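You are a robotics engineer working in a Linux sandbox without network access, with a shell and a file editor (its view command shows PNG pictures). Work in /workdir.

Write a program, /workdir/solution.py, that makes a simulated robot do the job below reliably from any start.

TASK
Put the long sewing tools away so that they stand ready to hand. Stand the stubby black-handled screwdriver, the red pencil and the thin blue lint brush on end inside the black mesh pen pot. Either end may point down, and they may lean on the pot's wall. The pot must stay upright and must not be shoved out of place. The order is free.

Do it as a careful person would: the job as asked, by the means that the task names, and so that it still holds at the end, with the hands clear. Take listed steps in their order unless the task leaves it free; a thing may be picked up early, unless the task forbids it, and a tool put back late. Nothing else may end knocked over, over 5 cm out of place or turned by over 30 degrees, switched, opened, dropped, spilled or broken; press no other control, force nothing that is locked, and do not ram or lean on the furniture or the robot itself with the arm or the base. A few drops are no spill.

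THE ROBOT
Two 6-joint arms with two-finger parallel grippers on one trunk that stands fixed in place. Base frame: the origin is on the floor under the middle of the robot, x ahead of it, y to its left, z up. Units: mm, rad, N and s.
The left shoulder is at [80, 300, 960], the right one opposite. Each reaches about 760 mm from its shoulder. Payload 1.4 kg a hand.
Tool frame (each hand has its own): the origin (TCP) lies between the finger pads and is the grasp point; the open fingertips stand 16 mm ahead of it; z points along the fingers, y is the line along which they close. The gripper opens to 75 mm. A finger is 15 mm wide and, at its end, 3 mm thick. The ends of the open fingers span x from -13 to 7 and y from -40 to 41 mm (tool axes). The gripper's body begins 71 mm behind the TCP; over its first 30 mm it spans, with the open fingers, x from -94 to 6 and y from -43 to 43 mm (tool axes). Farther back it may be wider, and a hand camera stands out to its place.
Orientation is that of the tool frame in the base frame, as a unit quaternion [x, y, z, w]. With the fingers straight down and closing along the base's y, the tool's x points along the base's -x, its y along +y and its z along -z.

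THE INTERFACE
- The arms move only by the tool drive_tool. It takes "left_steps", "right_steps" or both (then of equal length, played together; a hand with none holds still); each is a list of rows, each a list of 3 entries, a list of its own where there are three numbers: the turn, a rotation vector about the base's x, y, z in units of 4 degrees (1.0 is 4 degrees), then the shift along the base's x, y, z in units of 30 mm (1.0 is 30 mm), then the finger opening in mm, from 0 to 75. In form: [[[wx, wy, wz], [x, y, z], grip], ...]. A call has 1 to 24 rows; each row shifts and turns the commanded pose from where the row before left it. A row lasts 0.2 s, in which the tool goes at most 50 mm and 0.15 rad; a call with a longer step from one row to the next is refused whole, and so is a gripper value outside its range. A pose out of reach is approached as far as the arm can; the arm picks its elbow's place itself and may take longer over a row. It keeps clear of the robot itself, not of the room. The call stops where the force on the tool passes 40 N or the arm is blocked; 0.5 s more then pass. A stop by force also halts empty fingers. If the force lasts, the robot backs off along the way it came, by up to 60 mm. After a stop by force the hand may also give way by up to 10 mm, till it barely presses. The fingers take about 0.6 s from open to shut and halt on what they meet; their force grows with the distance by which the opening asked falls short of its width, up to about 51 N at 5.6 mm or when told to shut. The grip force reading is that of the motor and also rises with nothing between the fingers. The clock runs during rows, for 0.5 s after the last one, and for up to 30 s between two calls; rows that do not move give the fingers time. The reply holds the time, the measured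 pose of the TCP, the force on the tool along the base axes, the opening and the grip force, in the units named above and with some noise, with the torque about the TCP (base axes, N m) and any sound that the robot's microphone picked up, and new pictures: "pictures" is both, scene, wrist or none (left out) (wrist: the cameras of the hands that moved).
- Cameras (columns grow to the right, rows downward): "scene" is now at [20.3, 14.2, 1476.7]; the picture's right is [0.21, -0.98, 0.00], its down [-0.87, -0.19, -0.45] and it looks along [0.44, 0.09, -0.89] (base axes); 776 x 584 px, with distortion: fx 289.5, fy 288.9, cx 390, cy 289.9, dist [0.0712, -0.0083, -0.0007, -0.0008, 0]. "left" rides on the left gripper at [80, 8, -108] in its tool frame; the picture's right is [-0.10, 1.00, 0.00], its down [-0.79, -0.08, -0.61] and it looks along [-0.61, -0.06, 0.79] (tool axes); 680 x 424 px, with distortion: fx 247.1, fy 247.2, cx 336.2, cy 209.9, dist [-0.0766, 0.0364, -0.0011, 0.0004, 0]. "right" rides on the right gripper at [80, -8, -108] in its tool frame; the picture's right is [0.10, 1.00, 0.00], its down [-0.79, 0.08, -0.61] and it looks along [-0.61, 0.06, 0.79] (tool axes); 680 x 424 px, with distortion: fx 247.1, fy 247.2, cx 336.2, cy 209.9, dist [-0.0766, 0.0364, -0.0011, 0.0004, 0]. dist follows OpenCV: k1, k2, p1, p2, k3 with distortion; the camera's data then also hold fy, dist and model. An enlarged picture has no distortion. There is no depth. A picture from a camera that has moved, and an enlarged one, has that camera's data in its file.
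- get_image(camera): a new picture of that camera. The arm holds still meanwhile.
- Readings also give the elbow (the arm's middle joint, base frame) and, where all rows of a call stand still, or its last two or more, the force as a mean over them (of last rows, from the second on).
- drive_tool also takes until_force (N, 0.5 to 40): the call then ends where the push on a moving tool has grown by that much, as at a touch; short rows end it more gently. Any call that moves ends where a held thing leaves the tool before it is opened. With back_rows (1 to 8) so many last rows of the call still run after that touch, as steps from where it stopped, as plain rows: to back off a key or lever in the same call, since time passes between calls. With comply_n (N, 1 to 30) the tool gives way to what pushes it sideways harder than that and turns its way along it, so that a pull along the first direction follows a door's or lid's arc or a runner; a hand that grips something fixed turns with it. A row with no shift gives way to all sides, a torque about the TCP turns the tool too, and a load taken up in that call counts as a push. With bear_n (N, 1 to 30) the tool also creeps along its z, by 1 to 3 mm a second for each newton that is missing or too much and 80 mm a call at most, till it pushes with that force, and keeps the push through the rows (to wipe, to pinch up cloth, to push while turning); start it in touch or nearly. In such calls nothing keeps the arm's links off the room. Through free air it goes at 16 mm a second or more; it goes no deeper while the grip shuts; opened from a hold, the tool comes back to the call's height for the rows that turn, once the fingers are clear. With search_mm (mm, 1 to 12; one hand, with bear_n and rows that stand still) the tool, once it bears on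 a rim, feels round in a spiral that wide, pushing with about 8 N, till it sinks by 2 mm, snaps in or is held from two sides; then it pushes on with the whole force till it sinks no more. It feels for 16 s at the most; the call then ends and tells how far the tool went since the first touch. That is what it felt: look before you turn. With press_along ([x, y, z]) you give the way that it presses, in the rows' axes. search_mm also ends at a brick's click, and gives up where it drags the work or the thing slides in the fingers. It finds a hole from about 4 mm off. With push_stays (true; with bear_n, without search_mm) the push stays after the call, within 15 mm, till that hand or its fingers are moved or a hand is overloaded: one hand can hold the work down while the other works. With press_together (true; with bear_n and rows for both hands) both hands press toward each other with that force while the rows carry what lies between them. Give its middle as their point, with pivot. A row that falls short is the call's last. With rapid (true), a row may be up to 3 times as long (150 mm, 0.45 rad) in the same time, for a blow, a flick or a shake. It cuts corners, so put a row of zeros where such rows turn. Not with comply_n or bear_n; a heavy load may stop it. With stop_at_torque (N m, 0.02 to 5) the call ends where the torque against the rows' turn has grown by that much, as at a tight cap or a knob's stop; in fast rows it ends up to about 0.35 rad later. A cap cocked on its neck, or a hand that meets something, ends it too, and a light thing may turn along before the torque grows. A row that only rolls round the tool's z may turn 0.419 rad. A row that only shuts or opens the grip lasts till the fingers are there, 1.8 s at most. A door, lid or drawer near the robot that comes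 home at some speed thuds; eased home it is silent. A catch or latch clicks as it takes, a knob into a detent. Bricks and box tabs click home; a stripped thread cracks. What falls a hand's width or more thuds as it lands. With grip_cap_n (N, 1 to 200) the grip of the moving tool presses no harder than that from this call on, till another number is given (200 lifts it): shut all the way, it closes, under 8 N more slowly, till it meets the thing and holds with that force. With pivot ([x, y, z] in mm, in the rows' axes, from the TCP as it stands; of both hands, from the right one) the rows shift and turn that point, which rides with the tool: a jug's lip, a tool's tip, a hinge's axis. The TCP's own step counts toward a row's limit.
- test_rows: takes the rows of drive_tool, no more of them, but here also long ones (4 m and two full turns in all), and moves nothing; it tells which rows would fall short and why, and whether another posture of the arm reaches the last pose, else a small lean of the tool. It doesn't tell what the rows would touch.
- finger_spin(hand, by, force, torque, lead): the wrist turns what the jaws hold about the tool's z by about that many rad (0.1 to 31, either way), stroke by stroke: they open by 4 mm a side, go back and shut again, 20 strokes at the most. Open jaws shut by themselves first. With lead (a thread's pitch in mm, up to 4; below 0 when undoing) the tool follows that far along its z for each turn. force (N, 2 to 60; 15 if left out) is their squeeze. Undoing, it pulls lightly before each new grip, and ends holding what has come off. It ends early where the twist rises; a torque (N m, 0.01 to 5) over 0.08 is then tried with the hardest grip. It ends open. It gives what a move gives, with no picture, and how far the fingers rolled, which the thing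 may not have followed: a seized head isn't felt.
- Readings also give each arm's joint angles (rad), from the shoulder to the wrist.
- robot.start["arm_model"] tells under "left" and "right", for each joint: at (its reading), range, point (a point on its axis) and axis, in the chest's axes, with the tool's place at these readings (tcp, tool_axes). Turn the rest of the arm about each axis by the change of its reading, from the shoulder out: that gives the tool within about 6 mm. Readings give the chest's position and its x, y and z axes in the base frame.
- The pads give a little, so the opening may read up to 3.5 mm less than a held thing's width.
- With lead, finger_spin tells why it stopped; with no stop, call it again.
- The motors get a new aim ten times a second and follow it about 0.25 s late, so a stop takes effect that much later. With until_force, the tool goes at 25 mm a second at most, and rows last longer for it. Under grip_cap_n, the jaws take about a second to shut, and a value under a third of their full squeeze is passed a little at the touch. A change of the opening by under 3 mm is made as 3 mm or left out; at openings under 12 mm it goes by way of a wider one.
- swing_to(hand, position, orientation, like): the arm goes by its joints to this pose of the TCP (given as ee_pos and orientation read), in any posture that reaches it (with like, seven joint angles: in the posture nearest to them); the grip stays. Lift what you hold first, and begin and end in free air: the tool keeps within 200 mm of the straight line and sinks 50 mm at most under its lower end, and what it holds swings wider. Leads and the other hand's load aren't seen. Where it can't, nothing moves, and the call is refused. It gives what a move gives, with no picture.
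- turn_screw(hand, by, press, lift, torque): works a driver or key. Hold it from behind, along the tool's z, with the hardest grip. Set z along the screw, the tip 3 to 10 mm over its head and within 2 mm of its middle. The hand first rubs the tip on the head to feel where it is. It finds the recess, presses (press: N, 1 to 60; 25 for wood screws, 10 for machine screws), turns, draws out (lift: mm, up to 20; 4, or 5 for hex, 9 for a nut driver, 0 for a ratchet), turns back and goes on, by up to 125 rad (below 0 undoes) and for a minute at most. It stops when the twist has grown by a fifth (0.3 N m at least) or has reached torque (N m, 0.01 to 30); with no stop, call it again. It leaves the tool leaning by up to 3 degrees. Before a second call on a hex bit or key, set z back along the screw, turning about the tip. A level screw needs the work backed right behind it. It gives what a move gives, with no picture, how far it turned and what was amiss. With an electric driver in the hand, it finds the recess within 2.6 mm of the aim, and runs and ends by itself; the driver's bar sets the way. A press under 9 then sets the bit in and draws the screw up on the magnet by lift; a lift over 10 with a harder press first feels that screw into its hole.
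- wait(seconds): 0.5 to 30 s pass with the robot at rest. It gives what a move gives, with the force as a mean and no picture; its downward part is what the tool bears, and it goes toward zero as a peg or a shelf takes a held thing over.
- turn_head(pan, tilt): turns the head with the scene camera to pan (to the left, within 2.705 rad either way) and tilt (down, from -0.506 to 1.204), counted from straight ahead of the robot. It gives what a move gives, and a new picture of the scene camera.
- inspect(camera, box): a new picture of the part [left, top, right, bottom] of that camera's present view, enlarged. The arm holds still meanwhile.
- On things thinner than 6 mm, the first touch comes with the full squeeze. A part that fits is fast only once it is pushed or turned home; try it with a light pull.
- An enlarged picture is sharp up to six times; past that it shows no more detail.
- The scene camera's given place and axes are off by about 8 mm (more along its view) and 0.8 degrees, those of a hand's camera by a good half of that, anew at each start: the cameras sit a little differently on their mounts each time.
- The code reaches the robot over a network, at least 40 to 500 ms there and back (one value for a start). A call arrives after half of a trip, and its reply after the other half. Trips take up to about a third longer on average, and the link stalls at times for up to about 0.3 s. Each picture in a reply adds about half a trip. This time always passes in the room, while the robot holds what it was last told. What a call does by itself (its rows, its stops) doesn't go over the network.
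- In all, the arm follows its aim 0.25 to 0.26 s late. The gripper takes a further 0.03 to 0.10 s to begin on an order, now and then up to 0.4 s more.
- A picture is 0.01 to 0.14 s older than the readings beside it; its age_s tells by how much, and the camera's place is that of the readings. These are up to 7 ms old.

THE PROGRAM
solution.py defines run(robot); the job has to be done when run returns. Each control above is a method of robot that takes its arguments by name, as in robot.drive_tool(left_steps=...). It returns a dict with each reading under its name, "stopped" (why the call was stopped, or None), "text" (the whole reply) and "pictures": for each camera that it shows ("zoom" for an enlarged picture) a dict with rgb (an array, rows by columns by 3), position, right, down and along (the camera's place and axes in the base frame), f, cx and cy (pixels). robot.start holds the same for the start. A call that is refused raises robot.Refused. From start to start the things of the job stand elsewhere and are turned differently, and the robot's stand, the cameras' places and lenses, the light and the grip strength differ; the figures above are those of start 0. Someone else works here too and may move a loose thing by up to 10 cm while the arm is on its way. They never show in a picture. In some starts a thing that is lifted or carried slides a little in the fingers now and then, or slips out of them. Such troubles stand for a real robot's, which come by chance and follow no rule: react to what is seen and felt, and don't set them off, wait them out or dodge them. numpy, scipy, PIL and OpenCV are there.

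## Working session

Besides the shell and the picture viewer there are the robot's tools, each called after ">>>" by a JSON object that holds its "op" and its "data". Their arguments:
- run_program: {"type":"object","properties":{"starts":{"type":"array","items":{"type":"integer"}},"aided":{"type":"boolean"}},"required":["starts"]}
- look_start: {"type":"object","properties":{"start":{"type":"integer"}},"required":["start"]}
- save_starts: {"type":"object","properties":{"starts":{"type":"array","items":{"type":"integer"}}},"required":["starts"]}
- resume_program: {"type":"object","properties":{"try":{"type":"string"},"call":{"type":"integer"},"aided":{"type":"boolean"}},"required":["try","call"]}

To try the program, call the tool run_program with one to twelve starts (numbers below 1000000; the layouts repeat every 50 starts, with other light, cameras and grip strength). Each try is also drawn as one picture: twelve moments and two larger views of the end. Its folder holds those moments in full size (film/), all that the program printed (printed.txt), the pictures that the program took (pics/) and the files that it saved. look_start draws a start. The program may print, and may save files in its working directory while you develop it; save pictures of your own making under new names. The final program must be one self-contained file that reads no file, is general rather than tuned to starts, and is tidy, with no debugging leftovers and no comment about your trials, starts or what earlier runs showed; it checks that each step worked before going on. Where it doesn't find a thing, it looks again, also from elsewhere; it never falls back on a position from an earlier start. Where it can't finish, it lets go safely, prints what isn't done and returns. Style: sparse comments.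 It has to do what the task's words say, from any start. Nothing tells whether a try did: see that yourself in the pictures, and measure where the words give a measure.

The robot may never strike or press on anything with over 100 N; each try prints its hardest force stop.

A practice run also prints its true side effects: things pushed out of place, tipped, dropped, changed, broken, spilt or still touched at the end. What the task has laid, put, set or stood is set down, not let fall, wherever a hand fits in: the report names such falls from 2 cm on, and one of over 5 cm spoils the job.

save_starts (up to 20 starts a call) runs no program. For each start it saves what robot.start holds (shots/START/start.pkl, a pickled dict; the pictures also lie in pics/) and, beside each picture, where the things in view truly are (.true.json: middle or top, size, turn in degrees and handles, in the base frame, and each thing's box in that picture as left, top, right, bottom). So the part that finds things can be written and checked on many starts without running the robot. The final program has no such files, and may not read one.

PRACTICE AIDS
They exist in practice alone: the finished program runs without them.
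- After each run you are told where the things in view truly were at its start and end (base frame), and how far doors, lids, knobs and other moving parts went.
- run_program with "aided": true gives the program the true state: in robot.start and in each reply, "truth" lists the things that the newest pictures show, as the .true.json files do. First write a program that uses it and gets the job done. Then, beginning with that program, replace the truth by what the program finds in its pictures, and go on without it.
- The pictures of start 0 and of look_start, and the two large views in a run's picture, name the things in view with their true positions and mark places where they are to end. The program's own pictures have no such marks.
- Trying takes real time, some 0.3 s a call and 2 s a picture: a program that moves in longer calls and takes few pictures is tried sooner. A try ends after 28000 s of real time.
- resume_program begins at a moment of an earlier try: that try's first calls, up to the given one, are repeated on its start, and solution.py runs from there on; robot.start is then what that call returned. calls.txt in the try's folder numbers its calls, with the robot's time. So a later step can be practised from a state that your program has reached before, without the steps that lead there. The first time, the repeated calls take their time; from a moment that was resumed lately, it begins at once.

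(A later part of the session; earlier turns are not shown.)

```bash
cd /workdir && cat src/c_*.py src/d_*.py
```

```text
# ---------------------------------------------------------------- planning

HOVER = 56.0      # of the fingertips over the table
OVER_POT = 112.0  # of a tool's lower end over the pot's floor


def placed(balls, pose):
    return np.column_stack([pose.place(balls[:, :3]), balls[:, 3]])


def gap_between(these, those):
    if not len(these) or not len(those):
        return np.inf
    return (norm(these[:, None, :3] - those[:, :3]) - these[:, 3:] - those[:, 3]).min()


def gap_to_pot(balls, foot):
    return (np.maximum(norm(balls[:, :2] - foot[:2]) - POT_OUTER, balls[:, 2] - POT_RIM) - balls[:, 3]).min()


def gap_to_wall(balls, foot):
    """From the pot's wall, on either side of it."""
    aside = np.abs(norm(balls[:, :2] - foot[:2]) - (POT_INNER + POT_OUTER) / 2) - (POT_OUTER - POT_INNER) / 2
    return (np.hypot(np.maximum(aside, 0), np.maximum(balls[:, 2] - POT_RIM, 0)) - balls[:, 3]).min()


def gap_to_table(balls):
    return (balls[:, 2] - balls[:, 3]).min() - TABLE


@dataclass
class Scene:
    """What the head has seen."""
    views: list
    foot: np.ndarray     # of the pot
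    standing: dict       # tool: its rod, counted from the pot's foot
    lying: dict = field(default_factory=dict)   # tool: its rod
    scores: dict = field(default_factory=dict)  # of the lying tools' fits

    def shift(self, by):
        self.foot = self.foot + by
        self.lying = {tool: rod.shifted(by) for tool, rod in self.lying.items()}
        for view in self.views:
            view.camera = view.camera.shifted(by)

    def is_bare(self, points):
        found = np.array([view.sample(points * (X + Y) + TABLE * Z) for view in self.views])
        seen = found[..., SEEN] > 0.99
        return seen.any(0) & ~(seen & (found[..., :SEEN].max(-1) > -0.15)).any(0)

    def edge(self):
        """The x at which the table begins."""
        rows = np.arange(280, 520, 4)
        bare = self.is_bare(grid(rows, span(300, 20), [0])).reshape(len(rows), -1).mean(1)
        return rows[np.argmax(np.minimum.accumulate(bare[::-1])[::-1] > 0.3)]

    def contents(self):
        return np.vstack([np.empty((0, 4))] + [tool.balls(rod.shifted(self.foot)) for tool, rod in self.standing.items()])

    def others(self, but):
        return np.vstack([np.empty((0, 4))] + [tool.balls(rod) for tool, rod in self.lying.items() if tool is not but])

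    def pot_gap(self, balls):
        return min(gap_to_pot(balls, self.foot), gap_between(balls, self.contents()))

    def gap(self, balls, but):
        """How clear the balls stay of the pot and, with a lesser demand, of the lying tools."""
        return min(self.pot_gap(balls), gap_between(balls, self.others(but)) + 10)


@dataclass
class Grasp:
    side: str
    tool: Tool
    station: float
    way: int      # 1: the hand's x points to the tool's working end
    pitch: float
    lean: float = 0.0

    @property
    def width(self):
        return 2 * self.tool.radius(self.station)

    @property
    def opening(self):
        return max(self.width + 20, 32) + 26 * abs(self.lean)

    @property
    def tip(self):
        """The point between the fingertips that goes under the tool's axis; it is nearer to the lower finger."""
        return np.array([np.interp(self.pitch, [-0.2, 0.2], [FINGER_FRONT, FINGER_HEEL]), 13 * self.lean, FINGER_END])

    def is_like(self, other):
        return ((self.side, self.tool, self.way) == (other.side, other.tool, other.way)
                and abs(self.pitch - other.pitch) < 10 * DEG and abs(self.lean - other.lean) < 10 * DEG)

    def pose(self, rod):
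        R = hand_axes(bearing(self.way * rod.d), self.pitch, self.lean)
        height = TABLE + (self.opening / 2 - abs(self.tip[1])) * abs(np.sin(self.lean))
        return Pose(rod.at(self.station) * (X + Y) + height * Z - R @ self.tip, R)

    def held(self):
        along = np.array([np.cos(self.pitch), 0, np.sin(self.pitch)])
        crossing = self.tip * (X + Z) + self.tool.axis_height * np.cross(Y, along)
        return Rod(crossing - self.station * self.way * along, self.way * along)

    def level(self):
        return replace(self, lean=0.0)

    def room(self, rod):
        pose = self.pose(rod)
        return joint_room(self.side, pose, pose.shifted(HOVER * Z))

    def gap(self, rod, scene):
        return scene.gap(placed(hand_balls(self.opening), self.pose(rod)), self.tool)


def pot_grasps(tool, sides, pitches, leans=(0,)):
    """Grasps from which the tool can go straight into the pot."""
    return [Grasp(side, tool, station, 1 if station < 0 else -1, pitch * DEG, lean * DEG)
            for pitch, lean, station, side in itertools.product(pitches, leans, tool.holds, sides)]


def plan_pot_grasp(tool, scene, sides, failed):
    def worth(grasp):
        return (min(grasp.room(rod), 0.3) + grasp.pitch - 1.5 * abs(grasp.lean) + min(grasp.gap(rod, scene), 50) / 200
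                - 0.2 * sum(map(grasp.is_like, failed)))

    rod = scene.lying[tool]
    grasps = pot_grasps(tool, sides, tool.pitches, (0, -7, 7))
    return max((grasp for grasp in grasps if grasp.room(rod) > 0.09 and grasp.gap(rod, scene) > 18
                and sum(map(grasp.is_like, failed)) < 3), key=worth, default=None)


def free_lies(tool, scene, sides):
    """Poses on the bare table from which the tool is easy to take for the pot, the nearest first."""
    rod = scene.lying[tool]
    rows = grid(np.arange(340, 620, 20), span(380, 20), np.arange(0, 360, 15) * DEG)
    centres, axes = np.column_stack([rows[:, :2], np.full(len(rows), TABLE + tool.axis_height)]), heading(rows[:, 2])
    along, aside = grid(span(tool.half + 25, 15), span(45, 15)).T
    free = scene.is_bare(centres[:, None] + along[:, None] * axes[:, None]
                         + aside[:, None] * np.cross(Z, axes)[:, None]).all(1)
    effort = (norm(centres - rod.c) + 40 * np.abs(wrap(rows[:, 2] - bearing(rod.d)))
              + 1.5 * np.maximum(scene.edge() + 110 - rows[:, 0], 0))
    grasps = pot_grasps(tool, sides, tool.pitches[:1])
    for i in np.flatnonzero(free)[np.argsort(effort[free])]:
        lie = Rod(centres[i], axes[i])
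        if any(grasp.room(lie) > 0.24 and grasp.gap(lie, scene) > 50 for grasp in grasps) \
                and scene.gap(tool.balls(lie), tool) > 50:
            yield lie


def plan_lie(grasp, lies, scene):
    level = grasp.level()
    return next((lie for lie in lies if level.room(lie) > 0.1 and level.gap(lie, scene) > 40), None)


def plan_shift(tool, scene, sides, failed):
    """A grasp that reaches the tool where it lies, and a handier place for it."""
    def awkward(grasp):
        return (1.4 * abs(grasp.lean) + 0.5 * abs(grasp.pitch - 0.1) + abs(grasp.station - tool.handles[0]) / 250
                - np.interp(grasp.room(rod), [0, 0.06, 0.16], [0, 0.3, 0.43]) - min(grasp.gap(rod, scene), 25) / 25
                + 0.15 * sum(map(grasp.is_like, failed)))

    rod = scene.lying[tool]
    grasps = [Grasp(side, tool, station, way, pitch * DEG, lean * DEG) for side, station, way, pitch, lean
              in itertools.product(SIDES, tool.handles, (1, -1), range(-36, 25, 6), range(-36, 37, 4))]
    grasps = [grasp for grasp in grasps if grasp.room(rod) > 0.02 and grasp.gap(rod, scene) > 4]
    lies = list(itertools.islice(free_lies(tool, scene, sides), 300))
    plans = ((grasp, plan_lie(grasp, lies, scene)) for grasp in sorted(grasps, key=awkward))
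    return next((plan for plan in plans if plan[1]), (None, None))


def pointing(yaw, slant):
    """The hand with its fingers that far from straight down, toward yaw, and its camera below."""
    return hand_axes(yaw + np.pi, -slant)


@dataclass
class Entry:
    """How a held tool goes into the pot."""
    yaw: float
    slant: float        # of the fingers, at the end
    swing: float        # by this much more they slant above the pot, where the arm would be overstretched
    end: np.ndarray     # the lower end, in the tool frame
    spot: np.ndarray    # where that end meets the floor, from the pot's foot
    down: np.ndarray    # the way in

    def aim(self, foot, height):
        """Where the lower end is while it is that high over the pot's floor."""
        return foot + self.spot + height * self.down / self.down[2]

    def pose(self, foot, height):
        R = pointing(self.yaw, self.slant + self.swing * ramp(height, 20, 100))
        return Pose(self.aim(foot, height) - R @ self.end, R)

    def room(self, side, foot):
        return joint_room(side, *(self.pose(foot, height) for height in (0, 30, OVER_POT + 24)))


def viewpoint(side, yaw, end, foot):
    """A pose short of the pot, with the tool above its contents, from which the hand's camera sees the rim."""
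    R = pointing(yaw, 42 * DEG)
    height = POT_RIM + 45 - (R @ end)[2]
    near = Pose(foot * (X + Y) + height * Z - 0.8 * (height - POT_RIM - 50) * heading(yaw), R)
    poses = (near.shifted(back * unit((arm_root(side) - foot) * (X + Y))) for back in range(0, 160, 20))
    return next((pose for pose in poses if joint_room(side, pose) > 0.1), near)


def entries(side, tool, held, yaw, foot):
    """Ways in at the pot's middle, the best first; the screwdriver leans so that the fingers clear the rim."""
    way, end = lower_end(tool, held)
    upright = np.arccos(way * held.d[2])
    for lean in (10, 6, 14, 2, 18, 24, -4) if tool.fat else (0, 7, -7, 14):
        slant = min(upright - lean * DEG, 76 * DEG)
        down = -Z if tool.fat else way * pointing(yaw, slant) @ held.d
        swings = [Entry(yaw, slant, min(swing * DEG, 80 * DEG - slant), end, (POT_FLOOR - TABLE) * Z, down)
                  for swing in (0, 7, 14, 21)]
        yield max(swings, key=lambda entry: min(entry.room(side, foot), 0.13))


def plan_heading(side, tool, held, scene, least):
    """Where the fingers should point at the pot, with the head's view of it left free; None if out of reach."""
    foot, eye, edge = scene.foot, scene.views[0].camera.p, scene.edge()
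    farther = foot + 14 * (Z + unit((foot - arm_root(side)) * (X + Y)))

    def worth(yaw):
        view = viewpoint(side, yaw, lower_end(tool, held)[1], foot)
        rooms = np.array([entry.room(side, farther) for entry in entries(side, tool, held, yaw, farther)])
        if min(rooms.max(), joint_room(side, view)) < least:
            return -np.inf
        ease = (3 * np.minimum(rooms, 0.13) - 0.06 * np.arange(len(rooms)))[rooms >= least].max()
        aside = -outward(side) * wrap(yaw - bearing(foot - eye))
        return ease - 0.6 * abs(aside - 60 * DEG) - max(edge + 70 - view.place(held.c)[0], 0) / 150

    yaw = max(-outward(side) * np.arange(0, 121, 7.5) * DEG, key=worth)
    return yaw if worth(yaw) > -np.inf else None


def plan_entry(side, tool, held, yaw, scene, foot, avoid):
    """The lean and the spot on the floor that keep the tool and the hand clearest of pot and contents."""
    ways = list(entries(side, tool, held, yaw, foot))
    rooms = [entry.room(side, foot) for entry in ways]
    ways = [entry for entry, room in zip(ways, rooms) if room >= min(max(rooms), 0.06)]
    contents, hand, body = scene.contents(), hand_balls(20), tool.balls(held)
    fingers = np.pad(np.vstack(finger_points(15, np.arange(FINGER_END, -62, -2))), ((0, 0), (0, 1)))

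    def worth(entry):
        poses = [entry.pose(scene.foot, height) for height in ((0, 35, 70, 100) if tool.fat else (0, 40))]
        swept, last = np.vstack([placed(body, pose) for pose in poses]), poses[0]
        wall = gap_to_wall(swept, scene.foot)
        clear = min(wall, gap_to_wall(placed(fingers, last), scene.foot) + 1, gap_between(swept, contents) + 3,
                    gap_between(placed(hand, last), contents) + 8, gap_to_table(placed(hand, last)) - 10,
                    *(norm(entry.aim(0, 70) - point) for point in avoid))
        return clear + 0.25 * (entry.spot @ heading(yaw) if tool.fat else wall)

    shifts = grid(span(28, 4), span(28, 4), [0]) * (0.5 if tool.fat else 1)
    shifts = shifts[norm(shifts) <= shifts.max()]
    return max((replace(way, spot=way.spot + shift) for way in ways for shift in shifts), key=worth)


# ---------------------------------------------------------------- moving

GRIP_FORCE = 25


class Setback(Exception):
    """A step went wrong; the job goes on from a fresh look."""


class Arm:
    def __init__(self, robot, side):
        self.robot, self.side = robot, side
        self._read(robot.start)
        self.command, self.grip = self.pose, 75.0
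        camera = camera_of(robot.start["pictures"][side])
        self.lens = Pose(self.pose.local(camera.p), self.pose.R.T @ camera.R)
        self.mount, self.mount_score = np.zeros(3), 0.3
        self.table = TABLE + 4  # its height by this arm's readings
        self.grasp = self.tool = self.held = None

    def _read(self, reply):
        self.pose = Pose(np.array(reply[f"{self.side}_ee_pos"], float),
                         Rotation.from_quat(reply[f"{self.side}_orientation"]).as_matrix())
        self.opening = reply[f"{self.side}_width"]
        self.borne = reply[f"{self.side}_ft_force"][2]

    def balls(self):
        hand = hand_balls(self.opening)
        return np.vstack([hand, self.tool.balls(self.held)]) if self.tool else hand

    def is_holding(self):
        return self.tool is not None and 0.6 * self.grasp.width - 2.5 < self.opening < self.grasp.width + 5

    def follow(self, poses, grips=None):
        """Sends the poses as rows, each with its opening or else with the present one."""
        steps = [(step, grip) for a, b, grip in zip([self.command] + poses, poses, grips or itertools.repeat(self.grip))
                 for step in a.steps_to(b, 40, 0.14)]
        for first in range(0, len(steps), 24):
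            part = [(self.command, None)] + steps[first:first + 24]
            rows = [[(rotvec(b.R @ a.R.T) / (4 * DEG)).tolist(), ((b.p - a.p) / 30).tolist(), float(grip)]
                    for (a, _), (b, grip) in zip(part, part[1:])]
            reply = self.robot.drive_tool(**{f"{self.side}_steps": rows}, grip_cap_n=GRIP_FORCE)
            self._read(reply)
            self.command = self.pose if reply["stopped"] else part[-1][0]
            if self.tool and not self.is_holding():
                name, self.tool = self.tool.name, None
                raise Setback(f"the {name} is not in the fingers")
            if reply["stopped"]:
                raise Setback(reply["stopped"])

        self.grip = opening
        self.follow([self.command] * 2)

    def line(self, goal, step=12.0):
        self.follow(self.command.steps_to(goal, step, 0.06))

    def shift(self, by, step=12.0):
        self.line(self.command.shifted(by), step)

    def travel(self, goal, scene=None):
        """Goes by the joints, arching as high as it takes to clear the table and the pot."""
        start, stop = inverse(self.side, self.command), inverse(self.side, goal)
        balls = self.balls()

        def path(arch, shares):
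            joints = start + shares[:, None] * (stop - start)
            joints[:, 1] -= arch * np.sin(np.pi / 2 * np.minimum(4 * np.minimum(shares, 1 - shares), 1))
            return [forward(self.side, q) for q in joints]

        def gap(pose):
            there = placed(balls, pose)
            return min(gap_to_table(there) - 10, scene.gap(there, self.tool) if scene else np.inf)

        def shortfall(arch):
            shares = np.linspace(0, 1, 31)
            gaps = np.array([gap(pose) for pose in path(arch, shares)])
            wanted = np.minimum(40, np.minimum(gaps[0] + 120 * shares, gaps[-1] + 120 * (1 - shares)) - 4)
            return max((wanted - gaps).max(), 0) + arch

        arch = min(np.arange(0, 0.9, 0.1), key=shortfall)
        fine = np.linspace(0, 1, 121)
        poses = path(arch, fine)
        rows = np.cumsum([0] + [max(norm(b.p - a.p) / 28, norm(rotvec(b.R @ a.R.T)) / 0.1, np.abs(stop - start).max() / 11)
                                for a, b in zip(poses, poses[1:])])
        count = int(rows[-1]) + 3
        pace = np.minimum(np.minimum(np.arange(1, count + 1), np.arange(count, 0, -1)), 3) / 3
        done = np.cumsum(pace) / pace.sum() * rows[-1]
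        self.follow(path(arch, np.interp(done, rows, fine)))

    def reach(self, goal, point, tolerance=2.0, tries=5):
        """Moves straight until the readings show that point of the hand at its goal, short of overstretching."""
        for attempt in range(tries):
            error = goal.place(point) - self.pose.place(point)
            rotation = rotvec(goal.R @ self.pose.R.T) * (attempt < 2)
            if norm(error) < tolerance and norm(rotation) < 2 * DEG:
                return
            aims = [self.command.turned(turn(share * rotation), self.command.place(point)).shifted(share * error)
                    for share in (1, 0.75, 0.5, 0.25)]
            self.line(max(aims, key=lambda aim: min(joint_room(self.side, aim), -0.025)))

    def lower(self, point, path, height, step=4.0):
        """Brings the point down to that height, the hand following path(z); True if something bears it before."""
        stalled, axes = 0.0, path(self.pose.place(point)[2]).R
        while stalled < (7 if self.borne > 2.5 else 15):
            here = self.pose.place(point)
            if here[2] < height + 1:
                return False
            drop = min(step, max(here[2] - height, 3))
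            now, then = path(here[2]), path(here[2] - drop)
            drift = np.clip((now.place(point) - here) * (X + Y) * (0.6 if stalled < 3 else 0), -3, 3)
            turned, axes = self.command.turned(then.R @ axes.T, self.command.place(point)), then.R
            self.line(turned.shifted(then.place(point) - now.place(point) + drift))
            sunk = here[2] - self.pose.place(point)[2]
            stalled = stalled + drop - max(sunk, 0) if sunk < 0.4 * drop else 0.0
        return True

    def touch_down(self, point, goal):
        """Lowers the hand from above its goal until the table bears it; False if it doesn't."""
        height = goal.place(point)[2]
        self.reach(goal.shifted(38 * Z), point, 3.0, 3)
        self.shift(-14 * Z)
        if not self.lower(point, lambda z: goal.shifted((z - height) * Z), height - 25):
            return False
        self.table = (self.table + np.clip(self.fingertip_level(), TABLE - 6, TABLE + 14)) / 2
        return True

    def shut(self, width, lean):
        """Grips on the table; a leaning hand sinks meanwhile, so that its lower finger stays on the table."""
        if abs(lean) > 5 * DEG:
            count = int((self.grip - width) / 5)
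            grips = np.linspace(self.grip, width + 6, count + 1)[1:].tolist()
            self.follow([self.command.shifted((grip - self.grip) / 2 * abs(np.sin(lean)) * Z) for grip in grips], grips)
        self.set_grip(0.0)

    def lift(self, height, step=12.0):
        """Goes up, and toward the shoulder as far as the arm is overstretched."""
        inward = unit((arm_root(self.side) - self.command.p) * (X + Y))
        goals = [self.command.shifted(height * Z + back * inward) for back in range(0, 41, 5)]
        self.line(max(goals, key=lambda goal: min(joint_room(self.side, goal), 0)), step)

    def let_go(self, opening):
        self.tool = None
        self.set_grip(opening)
        self.lift(70)

    def fingertip_level(self):
        return self.pose.place(np.vstack(finger_points(self.opening, [FINGER_END])))[:, 2].min()

    def look(self, distance, calibrate=False):
        view = View(self.robot.get_image(camera=self.side)["pictures"][self.side], distance)
        view.camera = Pose(self.pose.place(self.lens.p), self.pose.R @ self.lens.R)
        if calibrate:
            mount, score = fit_mount(view, self.pose, self.opening)
            if score > self.mount_score:
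                self.mount, self.mount_score = mount, score
        view.camera = view.camera.shifted(self.pose.R @ self.mount)
        view.hide_hand(self.pose, self.opening)
        return view

    def parking(self):
        return Pose(np.array([230.0, 470.0 * outward(self.side), 1000.0]),
                    hand_axes(np.pi + 40 * DEG * outward(self.side), -10 * DEG))
```

```bash
cd /workdir && cat src/e_*.py
```

```text
# ---------------------------------------------------------------- the job

class Job:
    def __init__(self, robot):
        self.robot = robot
        self.arms = {side: Arm(robot, side) for side in SIDES}
        self.head = self.scene = None
        self.gazes = itertools.cycle([(0.0, 0.95), (0.0, 0.85), (0.3, 0.9), (-0.3, 0.9)])
        self.offset = np.zeros(3)  # from the head's positions to the arms'
        self.offsets = []          # as measured at each tool
        self.sighting = None       # by a hand, of a tool that may have been moved
        self.inserted = {}         # tool: which end went down
        self.failed = []           # grasps that did not work

    # ------------------------------------------------------------ looking

    def turn_head(self):
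        pan, tilt = next(self.gazes)
        self.head = View(self.robot.turn_head(pan=pan, tilt=tilt)["pictures"]["scene"], 850)

    def zoom(self, points):
        """An enlarged view that takes in the points."""
        pixels = self.head.project(points - self.offset)
        middle, size = (pixels.min(0) + pixels.max(0)) / 2, self.head.size
        half = size / 2 * np.clip((np.ptp(pixels, axis=0) / size).max(), 1 / 8, 1)
        middle = np.clip(middle, half, size - half)
        box = [int(round(v)) for v in (*(middle - half), *(middle + half))]
        picture = self.robot.inspect(camera="scene", box=box)["pictures"]["zoom"]
        view = View(picture, norm(points.mean(0) - self.head.camera.p))
        view.camera = view.camera.shifted(self.offset)
        return view

    def watch_pot(self, around, reach):
        """Finds the pot again within reach of that place; the view, and how far the pot has moved."""
        corners = np.array([-1, 1]) * (reach + 50)
        view = self.zoom(np.vstack([around + grid(corners, corners, [0, 100]), around + 210 * Z]))
        foot, score = find_pot(view, table_spots(around, reach, reach, 4, TABLE))
        if score < 0.22:
            raise Setback("the pot is not to be seen")
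        moved, self.scene.foot = norm(foot - self.scene.foot), foot
        return view, moved

    def find_contents(self, view, foot):
        view = copy.deepcopy(view)
        hide_rim(view, foot)
        for tool, (way, left) in self.inserted.items():
            rod, _ = (left.shifted(foot), 0) if tool.fat else find_standing(view, tool, way, foot)
            if rod is not None:
                self.scene.standing[tool] = rod.shifted(-foot)

    def survey(self, far=760, wide=450):
        """Looks over the table for the pot, the tools and the free room."""
        self.settle()
        views = [self.zoom(grid([290, far], [-60 * sign, wide * sign], [TABLE, POT_RIM])) for sign in (1, -1)]
        region = [(far + 290) / 2, 0], (far - 290) / 2, wide
        foot, score = max((find_pot(view, table_spots(*region, 5, TABLE)) for view in views), key=lambda f: f[1])
        if score < 0.22:
            self.turn_head()
            raise Setback("the pot is not to be seen")
        scene = self.scene = Scene(views, foot, self.scene.standing if self.scene else {})
        if self.inserted:
            self.find_contents(self.watch_pot(foot, 12)[0], scene.foot)
        for view in views:
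            self.find_tools(view, scene.foot, region)
        if self.sighting:
            (tool, expected, seen), self.sighting = self.sighting, None
            if tool in scene.lying and norm(scene.lying[tool].c - expected.c) < 5:
                self.trust(tool, seen)

    def trust(self, tool, seen):
        """Shifts all that the head sees so that it agrees with a hand's sighting of a tool."""
        by = (seen.at(tool.rest) - self.scene.lying[tool].at(tool.rest)) * (X + Y)
        self.offset = self.offset + by
        self.offsets.append(self.offset)
        self.scene.shift(by)
        self.scene.lying[tool] = tool.resting(seen)

    def settle(self):
        """Returns from the last sighting's offset to the usual one."""
        if self.offsets:
            usual = np.median(self.offsets, 0)
            self.scene.shift(usual - self.offset)
            self.offset = usual

    def find_tools(self, view, foot, region):
        """Notes the tools that lie on the table in this view."""
        scene = self.scene
        hide_pot(view, foot)
        for tool, rod in scene.standing.items():
            view.hide_tool(tool, rod.shifted(foot))
        for tool in TOOLS:
            rod, score = find_lying(view, tool, table_spots(*region, 3, TABLE + tool.axis_height), (0, 2 * np.pi))
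            if score > scene.scores.get(tool, 0.3 * tool.half) and is_plain(view, tool, rod, 0.33, 0.5):
                scene.lying[tool], scene.scores[tool] = rod.shifted((scene.foot - foot) * (X + Y)), score
                scene.standing.pop(tool, None)
                self.inserted.pop(tool, None)

    def search(self, tool):
        """Looks for a missing tool over more of the table, then with each hand's camera from beside the pot."""
        self.turn_head()
        self.survey(900, 620)
        for arm in self.arms.values():
            if tool in self.scene.lying or tool in self.scene.standing:
                return
            arm.grip = 60.0
            arm.travel(viewpoint(arm.side, -outward(arm.side) * 60 * DEG, 190 * Z, self.scene.foot), self.scene)
            view = arm.look(300)
            foot, score = find_pot(view, self.scene.foot + grid(span(44, 4), span(44, 4), span(20, 4)))
            if score > 0.13:
                self.find_contents(view, foot)
                self.find_tools(view, foot, (foot, 300, 400))
            self.park(arm)

    # ------------------------------------------------------------ on the table

    def park(self, arm):
        if norm(arm.pose.p - arm.parking().p) > 25:
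            arm.travel(arm.parking(), self.scene)

    def spot_from_above(self, arm, grasp):
        """Hovers over a lying tool and corrects the scene by what the hand's camera shows."""
        tool, rod = grasp.tool, self.scene.lying[grasp.tool]
        gap = grasp.gap(rod, self.scene)
        hover = grasp.pose(rod).shifted(HOVER * Z)
        away = max(40 - gap, 0) * unit((hover.place(-60 * (X + Z)) - self.scene.foot) * (X + Y))
        arm.grip = 60.0
        arm.travel(max((hover.shifted(away), hover.shifted(away / 2), hover),
                       key=lambda pose: joint_room(arm.side, pose) > 0), self.scene)
        view = arm.look(200, calibrate=True)
        spots = table_spots(rod.c, 46, 46, 2, arm.table + tool.axis_height)
        seen, _ = find_lying(view, tool, spots, bearing(rod.d) + np.array([-20, 21]) * DEG)
        if not is_plain(view, tool, seen, 0.25, 0.5):
            raise Setback(f"the {tool.name} is not where it was")
        if norm((seen.at(tool.rest) - rod.at(tool.rest))[:2]) > np.clip(gap - 8, 14, 24):
            self.sighting = tool, rod, seen
            raise Setback(f"the {tool.name} may have been moved")
        self.trust(tool, seen)

    def straddle(self, arm, grasp, leeway):
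        """Sets the open fingers on the table on both sides of the tool; returns its pose as seen from there."""
        tool, rod = grasp.tool, self.scene.lying[grasp.tool]
        arm.grip, skid = grasp.opening, np.zeros(3)
        for attempt in range(4):
            if attempt:
                arm.lift(36)
            goal = grasp.pose(rod).shifted(-skid)
            if joint_room(arm.side, goal) < -0.025:
                raise Setback(f"the {tool.name} is out of this hand's reach")
            if not arm.touch_down(grasp.tip, goal):
                raise Setback("the fingers did not find the table")
            view, here = arm.look(150), arm.pose.place(grasp.tip)
            seen, _ = fit_lying(view, tool, tool.resting(rod, arm.fingertip_level()))
            if not is_plain(view, tool, seen, 0.14, 0.3):
                raise Setback(f"the {tool.name} is not between the fingers")
            along, across = (np.array([seen.d, np.cross(Z, seen.d)]) @ ((seen.at(grasp.station) - here) * (X + Y)))
            is_between = abs(across) < (8 if abs(grasp.lean) < 10 * DEG else 6)
            if is_between and abs(along) < leeway * (1 + attempt / 3):
                return seen
            rod = seen if is_between else seen.shifted(((rod.c - seen.c) @ seen.d) * seen.d)
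            skid = 0.5 * (here - goal.place(grasp.tip)) * (X + Y)
        raise Setback(f"the fingers do not get around the {tool.name}")

    def pick(self, arm, grasp, leeway):
        """Takes the tool under the hand, within leeway of the grasp's station, and lifts it a little."""
        tool = grasp.tool
        rod = self.straddle(arm, grasp, leeway)
        arm.shut(grasp.width, grasp.lean)
        held = rod.within(arm.pose)
        arm.grasp, arm.tool, arm.held = grasp, tool, Rod(held.c * (X + Z), unit(held.d * (X + Z)))
        arm.lift(60, 9.0)

    def lay(self, arm, lie):
        """Sets the held tool down on the table."""
        grasp = arm.grasp.level()
        goal = grasp.pose(lie)
        arm.travel(goal.shifted(HOVER * Z), self.scene)
        arm.touch_down(grasp.tip, goal)
        arm.let_go(grasp.opening)

    # ------------------------------------------------------------ at the pot

    def sight_pot(self, arm, foot, reach):
        """The pot's foot as the arm's readings have it, from the hand's camera; None if it is not seen."""
        view = arm.look(norm(foot + 95 * Z - arm.pose.place(arm.lens.p)))
        view.hide_tool(arm.tool, arm.held.carried(arm.pose), 1.0)
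        found, score = find_pot(view, foot + grid(span(reach, 4), span(reach, 4), span(min(reach, 20), 4)))
        return found if score > 0.13 else None

    def line_up(self, arm, blocked):
        """Brings the held tool over the pot; returns its way in and the pot's foot in the arm's readings."""
        tool, scene = arm.tool, self.scene
        for _ in range(4):
            around = scene.foot
            yaw = plan_heading(arm.side, tool, arm.held, scene, -0.03)
            if yaw is None:
                raise Setback("the pot is out of this hand's reach")
            arm.travel(viewpoint(arm.side, yaw, lower_end(tool, arm.held)[1], around), scene)
            before, moved = self.watch_pot(around, 112)
            if moved > 4:
                self.find_contents(before, scene.foot)
            if moved > 20:
                continue
            foot = self.sight_pot(arm, scene.foot, 44)
            if foot is None:
                raise Setback("the hand does not see the pot")
            entry = plan_entry(arm.side, tool, arm.held, yaw, scene, foot, blocked)
            arm.line(entry.pose(foot, OVER_POT + 24), 15.0)
            arm.reach(entry.pose(foot, OVER_POT), entry.end, 3.0, 2)
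            view, moved = self.watch_pot(around, 112)
            if moved < 4:
                view.show_change(before)
                held, offset, score = fit_carried(view, tool, arm.held, arm.pose.shifted(scene.foot - foot))
                if score > 4:
                    arm.held, foot = held, foot - offset
                return plan_entry(arm.side, tool, arm.held, yaw, scene, foot, blocked), foot
        raise Setback("the pot does not stay in its place")

    def insert(self, arm):
        """Stands the held tool in the pot."""
        tool, blocked = arm.tool, []

        def descend(height, step):
            floor = foot[2] + entry.spot[2]
            return arm.lower(entry.end, lambda z: entry.pose(foot, z - floor), floor + height, step)

        self.settle()
        for _ in range(4):
            entry, foot = self.line_up(arm, blocked)
            arm.reach(entry.pose(foot, OVER_POT), entry.end, 2.0, 4)
            if not descend(16, 7.0):
                descend(2 if tool.fat else -6, 4.0)
            height = arm.pose.place(entry.end)[2] - entry.aim(foot, 0)[2]
            if height < 16:
                self.inserted[tool] = lower_end(tool, arm.held)[0], arm.held.carried(arm.pose).shifted(-foot)
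                arm.let_go(arm.opening + (9 if tool.fat else 14))
                return
            blocked.append(entry.aim(0, 70))
            arm.line(entry.pose(foot, OVER_POT + 30))
        raise Setback(f"the {tool.name} does not go down into the pot")

    # ------------------------------------------------------------ the whole

    def reaching_sides(self, tool):
        """The arms that get the tool into the pot with ease, or else at all."""
        held = pot_grasps(tool, SIDES, tool.pitches)[0].held()
        choices = ([side for side in SIDES if plan_heading(side, tool, held, self.scene, least) is not None]
                   for least in (0.1, 0.05, 0.0))
        return next((sides for sides in choices if sides), [])

    def advance(self, tool):
        """Puts the tool into the pot, or first to where it is easier to take."""
        for _ in range(3):
            task = tool, self.scene, self.reaching_sides(tool), self.failed
            grasp, lie = plan_pot_grasp(*task), None
            if grasp is None:
                grasp, lie = plan_shift(*task)
            if grasp is None:
                raise Setback(f"no hand reaches the {tool.name} and the pot")
            arm = self.arms[grasp.side]
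            self.park(next(other for other in self.arms.values() if other is not arm))
            self.failed.append(grasp)
            self.spot_from_above(arm, grasp)
            if grasp.room(self.scene.lying[tool]) > 0.015 and grasp.gap(self.scene.lying[tool], self.scene) > 3:
                break
        self.pick(arm, grasp, 3.5 if tool.fat and not lie else 7 if tool.fat or not lie else 15)
        if lie is None:
            self.insert(arm)
        else:
            self.lay(arm, plan_lie(grasp, free_lies(tool, self.scene, task[2]), self.scene) or lie)
        self.failed.clear()

    def clear_hands(self):
        """Sets down whatever is still held and parks both arms."""
        for arm in self.arms.values():
            if arm.tool:
                balls = placed(arm.balls(), arm.pose)
                if self.scene.pot_gap(balls) < 10:
                    arm.lift(max(POT_RIM + 40 - balls[:, 2].min(), 0))
                lies = free_lies(arm.tool, self.scene, self.reaching_sides(arm.tool) or SIDES)
                self.lay(arm, plan_lie(arm.grasp, lies, self.scene) or self.scene.lying[arm.tool])
            elif self.scene and (arm.fingertip_level() < TABLE + 36
                                 or self.scene.pot_gap(placed(arm.balls(), arm.pose)) < 10):
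                arm.let_go(max(arm.opening, 20))
            self.park(arm)

    def work(self):
        """Returns the tools that are not seen to stand in the pot."""
        tries = Counter()
        for _ in range(45):
            try:
                self.clear_hands()
                if self.head is None:
                    self.turn_head()
                self.survey()
                tool = next((tool for tool in TOOLS if tool not in self.scene.standing and tries[tool] < 12), None)
                if tool is None:
                    break
                tries[tool] += 1
                if tool not in self.scene.lying:
                    tries[tool] += 5
                    self.search(tool)
                if tool in self.scene.lying:
                    self.advance(tool)
            except (Setback, self.robot.Refused) as setback:
                print(f"Trying again: {setback}")
        return [tool for tool in TOOLS if not self.scene or tool not in self.scene.standing]


def run(robot):
    left_over = Job(robot).work()
    for tool in left_over:
        print(f"Not done: the {tool.name} is not seen to stand in the pot.")
    if not left_over:
        print("All three tools stand in the pot.")
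```

```bash
cd /workdir && cat dev/hook.py dev/t8.py dev/build.py dev/ed.py dev/rv.py dev/calls.py dev/tile.py; ls runs
```

```text
import pickle as _pk, traceback as _tb
np.set_printoptions(precision=1, suppress=True)
_T, _V, _L, _S = [], [], [], {'n': 0, 'depth': 0, 'truth': {}, 't': 0}
_NAME = {'screwdriver': 'stubby screwdriver', 'lint brush': 'lint brush', 'pencil': 'pencil'}
def _say(*a):
    _T.append(f"[{_S['n']}] " + ' '.join(f'{x:.2f}' if isinstance(x, float) else str(x) for x in a))
    if _S.get('live'): open('trace.txt', 'a').write(_T[-1] + '\n')
_D = []
def _flush(keep):
    while len(_V) > keep:
        v = _V.pop(0)
        e = cv2.Canny((v.maps[..., 3] * 255).astype(np.uint8), 50, 100); im = v.im.copy(); im[e > 0] = (255, 200, 0)
        cv2.imwrite(f'v{v.id:02d}.jpg', im, [cv2.IMWRITE_JPEG_QUALITY, 88])
        _D.append(dict(n=v.n, args=getattr(v, 'args', None), distance=v.distance, camera=(v.camera.p, v.camera.R), truth=v.truth, pic={**v.pic, 'rgb': cv2.imencode('.png', v.pic['rgb'])[1]}))
class _Robot:
    def __init__(s, r): s._r = r; s.Refused = r.Refused; s.start = r.start; s._note('start', {}, r.start)
    def _note(s, n, k, r):
        for t in r.get('truth') or []: _S['truth'][t['name']] = t
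        _L.append((_S['n'], n, k, {a: b for a, b in r.items() if a not in ('pictures',)}))
        if r.get('stopped'): _say('STOPPED', r['stopped'][:150])
        for line in r.get('text', '').split('\n'):
            if 'sound' in line or 'thud' in line or 'heard' in line: _say('SOUND', line)
    def __getattr__(s, n):
        def f(**k):
            _S['n'] += 1; r = getattr(s._r, n)(**k); s._note(n, k, r); return r
        return f
_vi = View.__init__
def _vinit(s, picture, distance):
    if _S.get('live'): _flush(3)
    _vi(s, picture, distance); s.id = len(_V) + len(_D); s.pic = picture; s.distance = distance; s.im = picture['rgb'][..., ::-1].copy(); s.n = _S['n']; s.truth = dict(_S['truth']); _V.append(s)
View.__init__ = _vinit
def _poly(v, pts, col): cv2.polylines(v.im, [np.round(np.clip(v.project(pts), -3000, 3000) * 8).astype(np.int32)], False, col, 1, cv2.LINE_AA, 3)
def _rod(v, tool, rod, col=(0, 255, 0)):
    s, r = np.array(tool.profile).T; a = unit(np.cross(rod.d, rod.c - v.camera.p))
    _poly(v, np.vstack([rod.at(s) + r[:, None] * a, (rod.at(s) - r[:, None] * a)[::-1], rod.at(s[:1]) + r[0] * a]), col)
def _pot(v, f):
    for h, r in ((98, 40.5), (0, 40.5)): _poly(v, f + h * Z + r * heading(np.arange(41) * 9 * DEG), (0, 255, 255))
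def _tr(name):
    t = _S['truth'].get(name); return f"true {t['centre']} yaw {t['yaw']} tilt {t['tilt']}" if t else ''
def _wrap(name, after):
    f = globals()[name]
    def g(*a, **k):
        _S['depth'] += 1
        try: r = f(*a, **k)
        finally: _S['depth'] -= 1
        if _S['depth'] == 0: after(r, *a)
        return r
    globals()[name] = g
def _rodfit(name):
    def after(r, v, tool, *a):
        if name == 'find_lying' and r[0] is not None and v.pic.get('dist') is None and not is_plain(v, tool, r[0], 0.2, 0.5): return
        if r[0] is None:
            if v.pic.get('dist') is not None or name == 'find_standing': _say(name, f'v{v.id}', tool.name, None, float(r[1]))
            return
        extra = ''
        if name in ('fit_slide', 'fit_hanging', 'fit_lying'):
            _rod(v, tool, a[0], (255, 0, 255)); extra = f'moved {r[0].c - a[0].c} {rotvec(Rotation.align_vectors(r[0].d[None], a[0].d[None])[0].as_matrix()) / DEG}'
        _rod(v, tool, r[0]); _say(name, f'v{v.id}', tool.name, r[0].c, f'yaw {bearing(r[0].d) / DEG:.0f} tilt {np.arccos(abs(r[0].d[2])) / DEG:.0f} score {r[1]:.1f} q', *map(float, tool_quality(v, tool, r[0])), extra, _tr(_NAME[tool.name]) if name in ('find_standing', 'find_lying') else '')
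    return after
for _n in ('find_lying', 'fit_lying', 'find_standing'): _wrap(_n, _rodfit(_n))
def _carried(r, v, tool, held, hand):
    a, b = held.carried(hand), r[0].carried(hand.shifted(r[1])); v.im[..., 2] = np.maximum(v.im[..., 2], (v.maps[..., 0] + .5) * 160)
    _rod(v, tool, a, (255, 0, 255)); _rod(v, tool, b); e = lower_end(tool, held)[0] * tool.half
    _say('carried', f'v{v.id}', 'score', float(r[2]), 'offset', r[1][:2], 'slide', float((r[0].c - held.c) @ held.d), 'pivot', float(np.cross(held.d, r[0].d)[1] / DEG), 'tip moved', b.at(e) - a.at(e), _tr(_NAME[tool.name]), 'mine', b.c)
    v.args = (tool.name, held.c, held.d, hand.p, hand.R)
_wrap('fit_carried', _carried)
View.__deepcopy__ = lambda s, m: (lambda c: (c.__dict__.update(s.__dict__), setattr(c, 'maps', s.maps.copy()), c)[-1])(object.__new__(View))
_wrap('find_pot', lambda r, v, *a: (_pot(v, r[0]), r[1] > .36 and len(a[0]) > 9000 and v.pic.get('dist') is None or _say('find_pot', f'v{v.id}', r[0], float(r[1]))))
_wrap('fit_mount', lambda r, v, *a: _say('mount', f'v{v.id}', r[0], float(r[1])))
def _g(g): return g and f'{g.side} s{g.station} w{g.way} p{g.pitch / DEG:.0f} l{g.lean / DEG:.0f}'
_wrap('plan_pot_grasp', lambda r, *a: r and _say('POT GRASP', a[0].name, _g(r), 'room', float(r.room(a[1].lying[a[0]])), 'gap', float(r.gap(a[1].lying[a[0]], a[1]))))
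_wrap('plan_shift', lambda r, *a: _say('SHIFT', a[0].name, _g(r[0]), r[1] and (r[1].c[:2].tolist(), round(bearing(r[1].d) / DEG), round(r[0].room(a[1].lying[a[0]]), 2), round(r[0].gap(a[1].lying[a[0]], a[1])))))
_wrap('plan_entry', lambda r, *a: _say('entry yaw', round(a[3] / DEG), 'slant', round(r.slant / DEG), '+', round(r.swing / DEG), 'lean', round((np.arccos(lower_end(a[1], a[2])[0] * a[2].d[2]) - r.slant) / DEG), 'spot', r.spot, 'end', r.end, 'room', float(r.room(a[0], a[5]))))
def _meth(cls, name, after):
    f = getattr(cls, name)
    def g(s, *a, **k):
        r = f(s, *a, **k); after(r, s, *a); return r
    setattr(cls, name, g)
_meth(Arm, 'lower', lambda r, s, p, aim, h, *a: _say('lower', r, 'at', s.pose.place(p), 'off', (s.pose.place(p) - aim(s.pose.place(p)[2]).place(p))[:2], 'to', float(h), 'tips', float(s.fingertip_level()), 'F', s.borne))
_meth(Arm, 'reach', lambda r, s, g, p, *a: norm(g.place(p) - s.pose.place(p)) > 2.5 and _say('reach err', s.pose.place(p) - g.place(p)))
_meth(Arm, 'set_grip', lambda r, s, o: _say('grip', float(o), '->', s.opening))
_meth(Job, 'line_up', lambda r, s, arm, *a: _say('line_up bias', r[1] - s.scene.foot, 'w', arm.opening))
_meth(Job, 'pick', lambda r, s, arm, g, *a: _say('picked', arm.held.c, round(np.arctan2(arm.held.d[2], arm.held.d[0]) / DEG), 'plan', g.held().c, 'offset', s.offset[:2], 'w', arm.opening))
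_si = Setback.__init__
Setback.__init__ = lambda s, m: (_si(s, m), _say('SETBACK', m))[0]
_run = run
def run(robot):
    _S['live'] = True
    try: _run(_Robot(robot))
    except Exception: _say(_tb.format_exc()); print(_tb.format_exc()[-400:])
    finally:
        _flush(0)
        _pk.dump({'calls': _L, 'views': _D}, open('log.pkl', 'wb'))
from core import *
import json,time,sys
N={'stubby screwdriver':SCREWDRIVER,'lint brush':BRUSH,'pencil':PENCIL}
class V: camera=Pose(np.array([33,0,1488.]),np.eye(3))
class A(Arm):
    def __init__(s,side): s.side=side;s.tool=None;s.opening=30;s.command=s.parking();s.log=[]
    def follow(s,poses):
        for p in poses:
            s.log.append((joint_room(s.side,p),p.place(s.held.at(s.tool.rest))[0] if s.tool else 999,s.sc.gap(placed(s.balls(),p),s.tool),p.p[2]))
        s.command=poses[-1]
for i in map(int,sys.argv[1:]) if len(sys.argv)>1 else range(30):
    T={t['name']:t for t in json.load(open(f'shots/{i}/pics/000_scene.true.json'))['things']}
    foot=np.array(T['pen pot']['centre'][:2]+[TABLE]);edge=T['marking chalk']['centre'][0]-373
    sc=Scene([V],foot,{},{N[n]:Rod(np.array(T[n]['centre'][:2]+[TABLE+N[n].axis_height]),heading(T[n]['yaw']*DEG)) for n in N})
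    m=np.zeros((1000,1200),np.uint8);m[int(edge):int(edge)+315,:1000]=1;cv2.circle(m,(int(foot[1]+600),int(foot[0])),45,0,-1)
    sc.is_bare=lambda p:m[p[...,0].astype(int),p[...,1].astype(int)+600]>0
    job=Job.__new__(Job);job.scene=sc;o=[];t0=time.time()
    for tool in TOOLS:
        sides=job.reaching_sides(tool);rod=sc.lying[tool];g=plan_pot_grasp(tool,sc,sides,[]);txt=''
        if not g:
            g,lie=plan_shift(tool,sc,sides,[])
            if g is None: o.append('NONE');continue
            txt=f'S{g.side[0]} s{g.station} p{g.pitch/DEG:.0f} l{g.lean/DEG:.0f} r{g.room(rod):.2f} g{g.gap(rod,sc):.0f} '
            a=A(g.side);a.sc=sc;a.tool=tool;a.held=g.held();a.command=g.pose(rod).shifted(60*Z);a.travel(g.level().pose(lie).shifted(HOVER*Z),sc)
            txt+=f'e{min(l[1] for l in a.log)-edge:.0f} ';rod=sc.lying[tool]=lie;g=plan_pot_grasp(tool,sc,sides,[])
        a=A(g.side);a.sc=sc;a.tool=tool;a.held=g.held();a.command=g.pose(rod).shifted(60*Z)
        yaw=plan_heading(g.side,tool,a.held,sc,0);a.travel(viewpoint(g.side,yaw,lower_end(tool,a.held)[1],foot),sc);L=np.array(a.log)
        e=plan_entry(g.side,tool,a.held,yaw,sc)
        txt+=f'|{g.side[0]}{len(sides)} p{g.pitch/DEG:.0f} l{g.lean/DEG:.0f} y{abs(yaw-bearing(foot-V.camera.p))/DEG:.0f} sl{np.arccos(-e.R[2,2])/DEG:.0f} r{e.room(g.side,foot):.2f} e{L[0,1]-edge:.0f}/{L[:,1].min()-edge:.0f}/{L[-1,1]-edge:.0f}'
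        o.append(txt.ljust(70));del sc.lying[tool]
    print(str(i).ljust(2),*o,round(time.time()-t0),flush=True)
import glob,sys
src=''.join(open(f).read() for f in sorted(glob.glob('/workdir/src/*.py')))
open('/workdir/dev/core.py','w').write(src)
if len(sys.argv)>1:
    open('/workdir/solution.py','w').write(src+''.join('\n\n'+open(f).read() for f in sys.argv[1:] if f!='final'))
def edit(path, *pairs):
    s=open(path).read()
    for p in pairs:
        if len(p)==2:
            assert s.count(p[0])==1,(path,p[0],s.count(p[0])); s=s.replace(p[0],p[1])
        else:
            i=s.index(p[0]); j=s.index(p[1],i) if p[1] else len(s); s=s[:i]+p[2]+s[j:]
    open(path,'w').write(s)
import pickle,sys,os
src=open('/workdir/dev/core.py').read()+'\n'+open('/workdir/dev/hook.py').read()
exec(src)
from tile import tile
_C={}
def load(run,i):
    if run not in _C: _C[run]=pickle.load(open(f'/workdir/runs/{run}/log.pkl','rb'))
    L=_C[run];d=L['views'][i];pic={**d['pic'],'rgb':cv2.imdecode(d['pic']['rgb'],1)}
    _S['truth']=d['truth'];v=View(pic,d['distance']);v.camera=Pose(*d['camera']);v.id=i
    name,k=[(c[1],c[2]) for c in L['calls'] if c[0]==d['n']][0]
    if name=='get_image':
        s=k['camera'];r=[c[3] for c in L['calls'] if c[0]<=d['n'] and s+'_ee_pos' in c[3]][-1]
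        v.hand=Pose(np.array(r[s+'_ee_pos']),Rotation.from_quat(r[s+'_orientation']).as_matrix());v.opening=r[s+'_width'];v.hide_hand(v.hand,v.opening)
    return v
def show(cols,w,crop=None):
    print('\n'.join(t[:200] for t in _T));tile([v.im for v in _V if not getattr(v,'skip',0)],cols,w,labels=[str(v.id) for v in _V if not getattr(v,'skip',0)])
import pickle,sys,numpy as np
np.set_printoptions(precision=2,suppress=True,linewidth=200)
L=pickle.load(open(f'/workdir/runs/{sys.argv[1]}/log.pkl','rb'))['calls'];a,b=int(sys.argv[2]),int(sys.argv[3])
for n,name,k,r in L:
    if a<=n<=b:
        s=[x for x in('left','right') if x+'_steps' in k]
        if not s: print(n,name,k);continue
        s=s[0];rows=k[s+'_steps']
        print(n,s[0],len(rows),'d',np.round(np.sum([x[1] for x in rows],0)*30,1),'r',np.round(np.sum([x[0] for x in rows],0)*4,1),'t',r['t'],'p',r[s+'_ee_pos'],'F',r[s+'_ft_force'],'w',r[s+'_width'],'q',r[s+'_joint angles'],'STOP' if r['stopped'] else '')
import sys,cv2,numpy as np,os
def tile(files,cols,w,out='dev/t.png',labels=None):
    ims=[]
    for i,f in enumerate(files):
        im=cv2.imread(f) if isinstance(f,str) else f
        s=w/im.shape[1];im=cv2.resize(im,None,fx=s,fy=s,interpolation=cv2.INTER_AREA if s<1 else cv2.INTER_CUBIC)
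        lab=labels[i] if labels else (os.path.basename(f)[:-4] if isinstance(f,str) else str(i))
        cv2.putText(im,lab,(4,16),0,0.5,(0,0,255),1,cv2.LINE_AA);ims.append(im)
    rows=[]
    for r in range(0,len(ims),cols):
        g=ims[r:r+cols];h=max(i.shape[0] for i in g)
        row=np.zeros((h,w*cols,3),np.uint8)
        for k,i in enumerate(g): row[:i.shape[0],k*w:k*w+i.shape[1]]=i[:,:w]
        rows.append(row)
    cv2.imwrite(out,np.vstack(rows))
if __name__=='__main__':
    tile(sys.argv[3:],int(sys.argv[1]),int(sys.argv[2]))
003_start4
004_start21
004_start4
005_start4
006_start13
007_start0
007_start22
007_start26
007_start8
008_start22
009_start22
010_start0
010_start2
010_start22
010_start26
010_start27
010_start8
011_start0
012_start2
```

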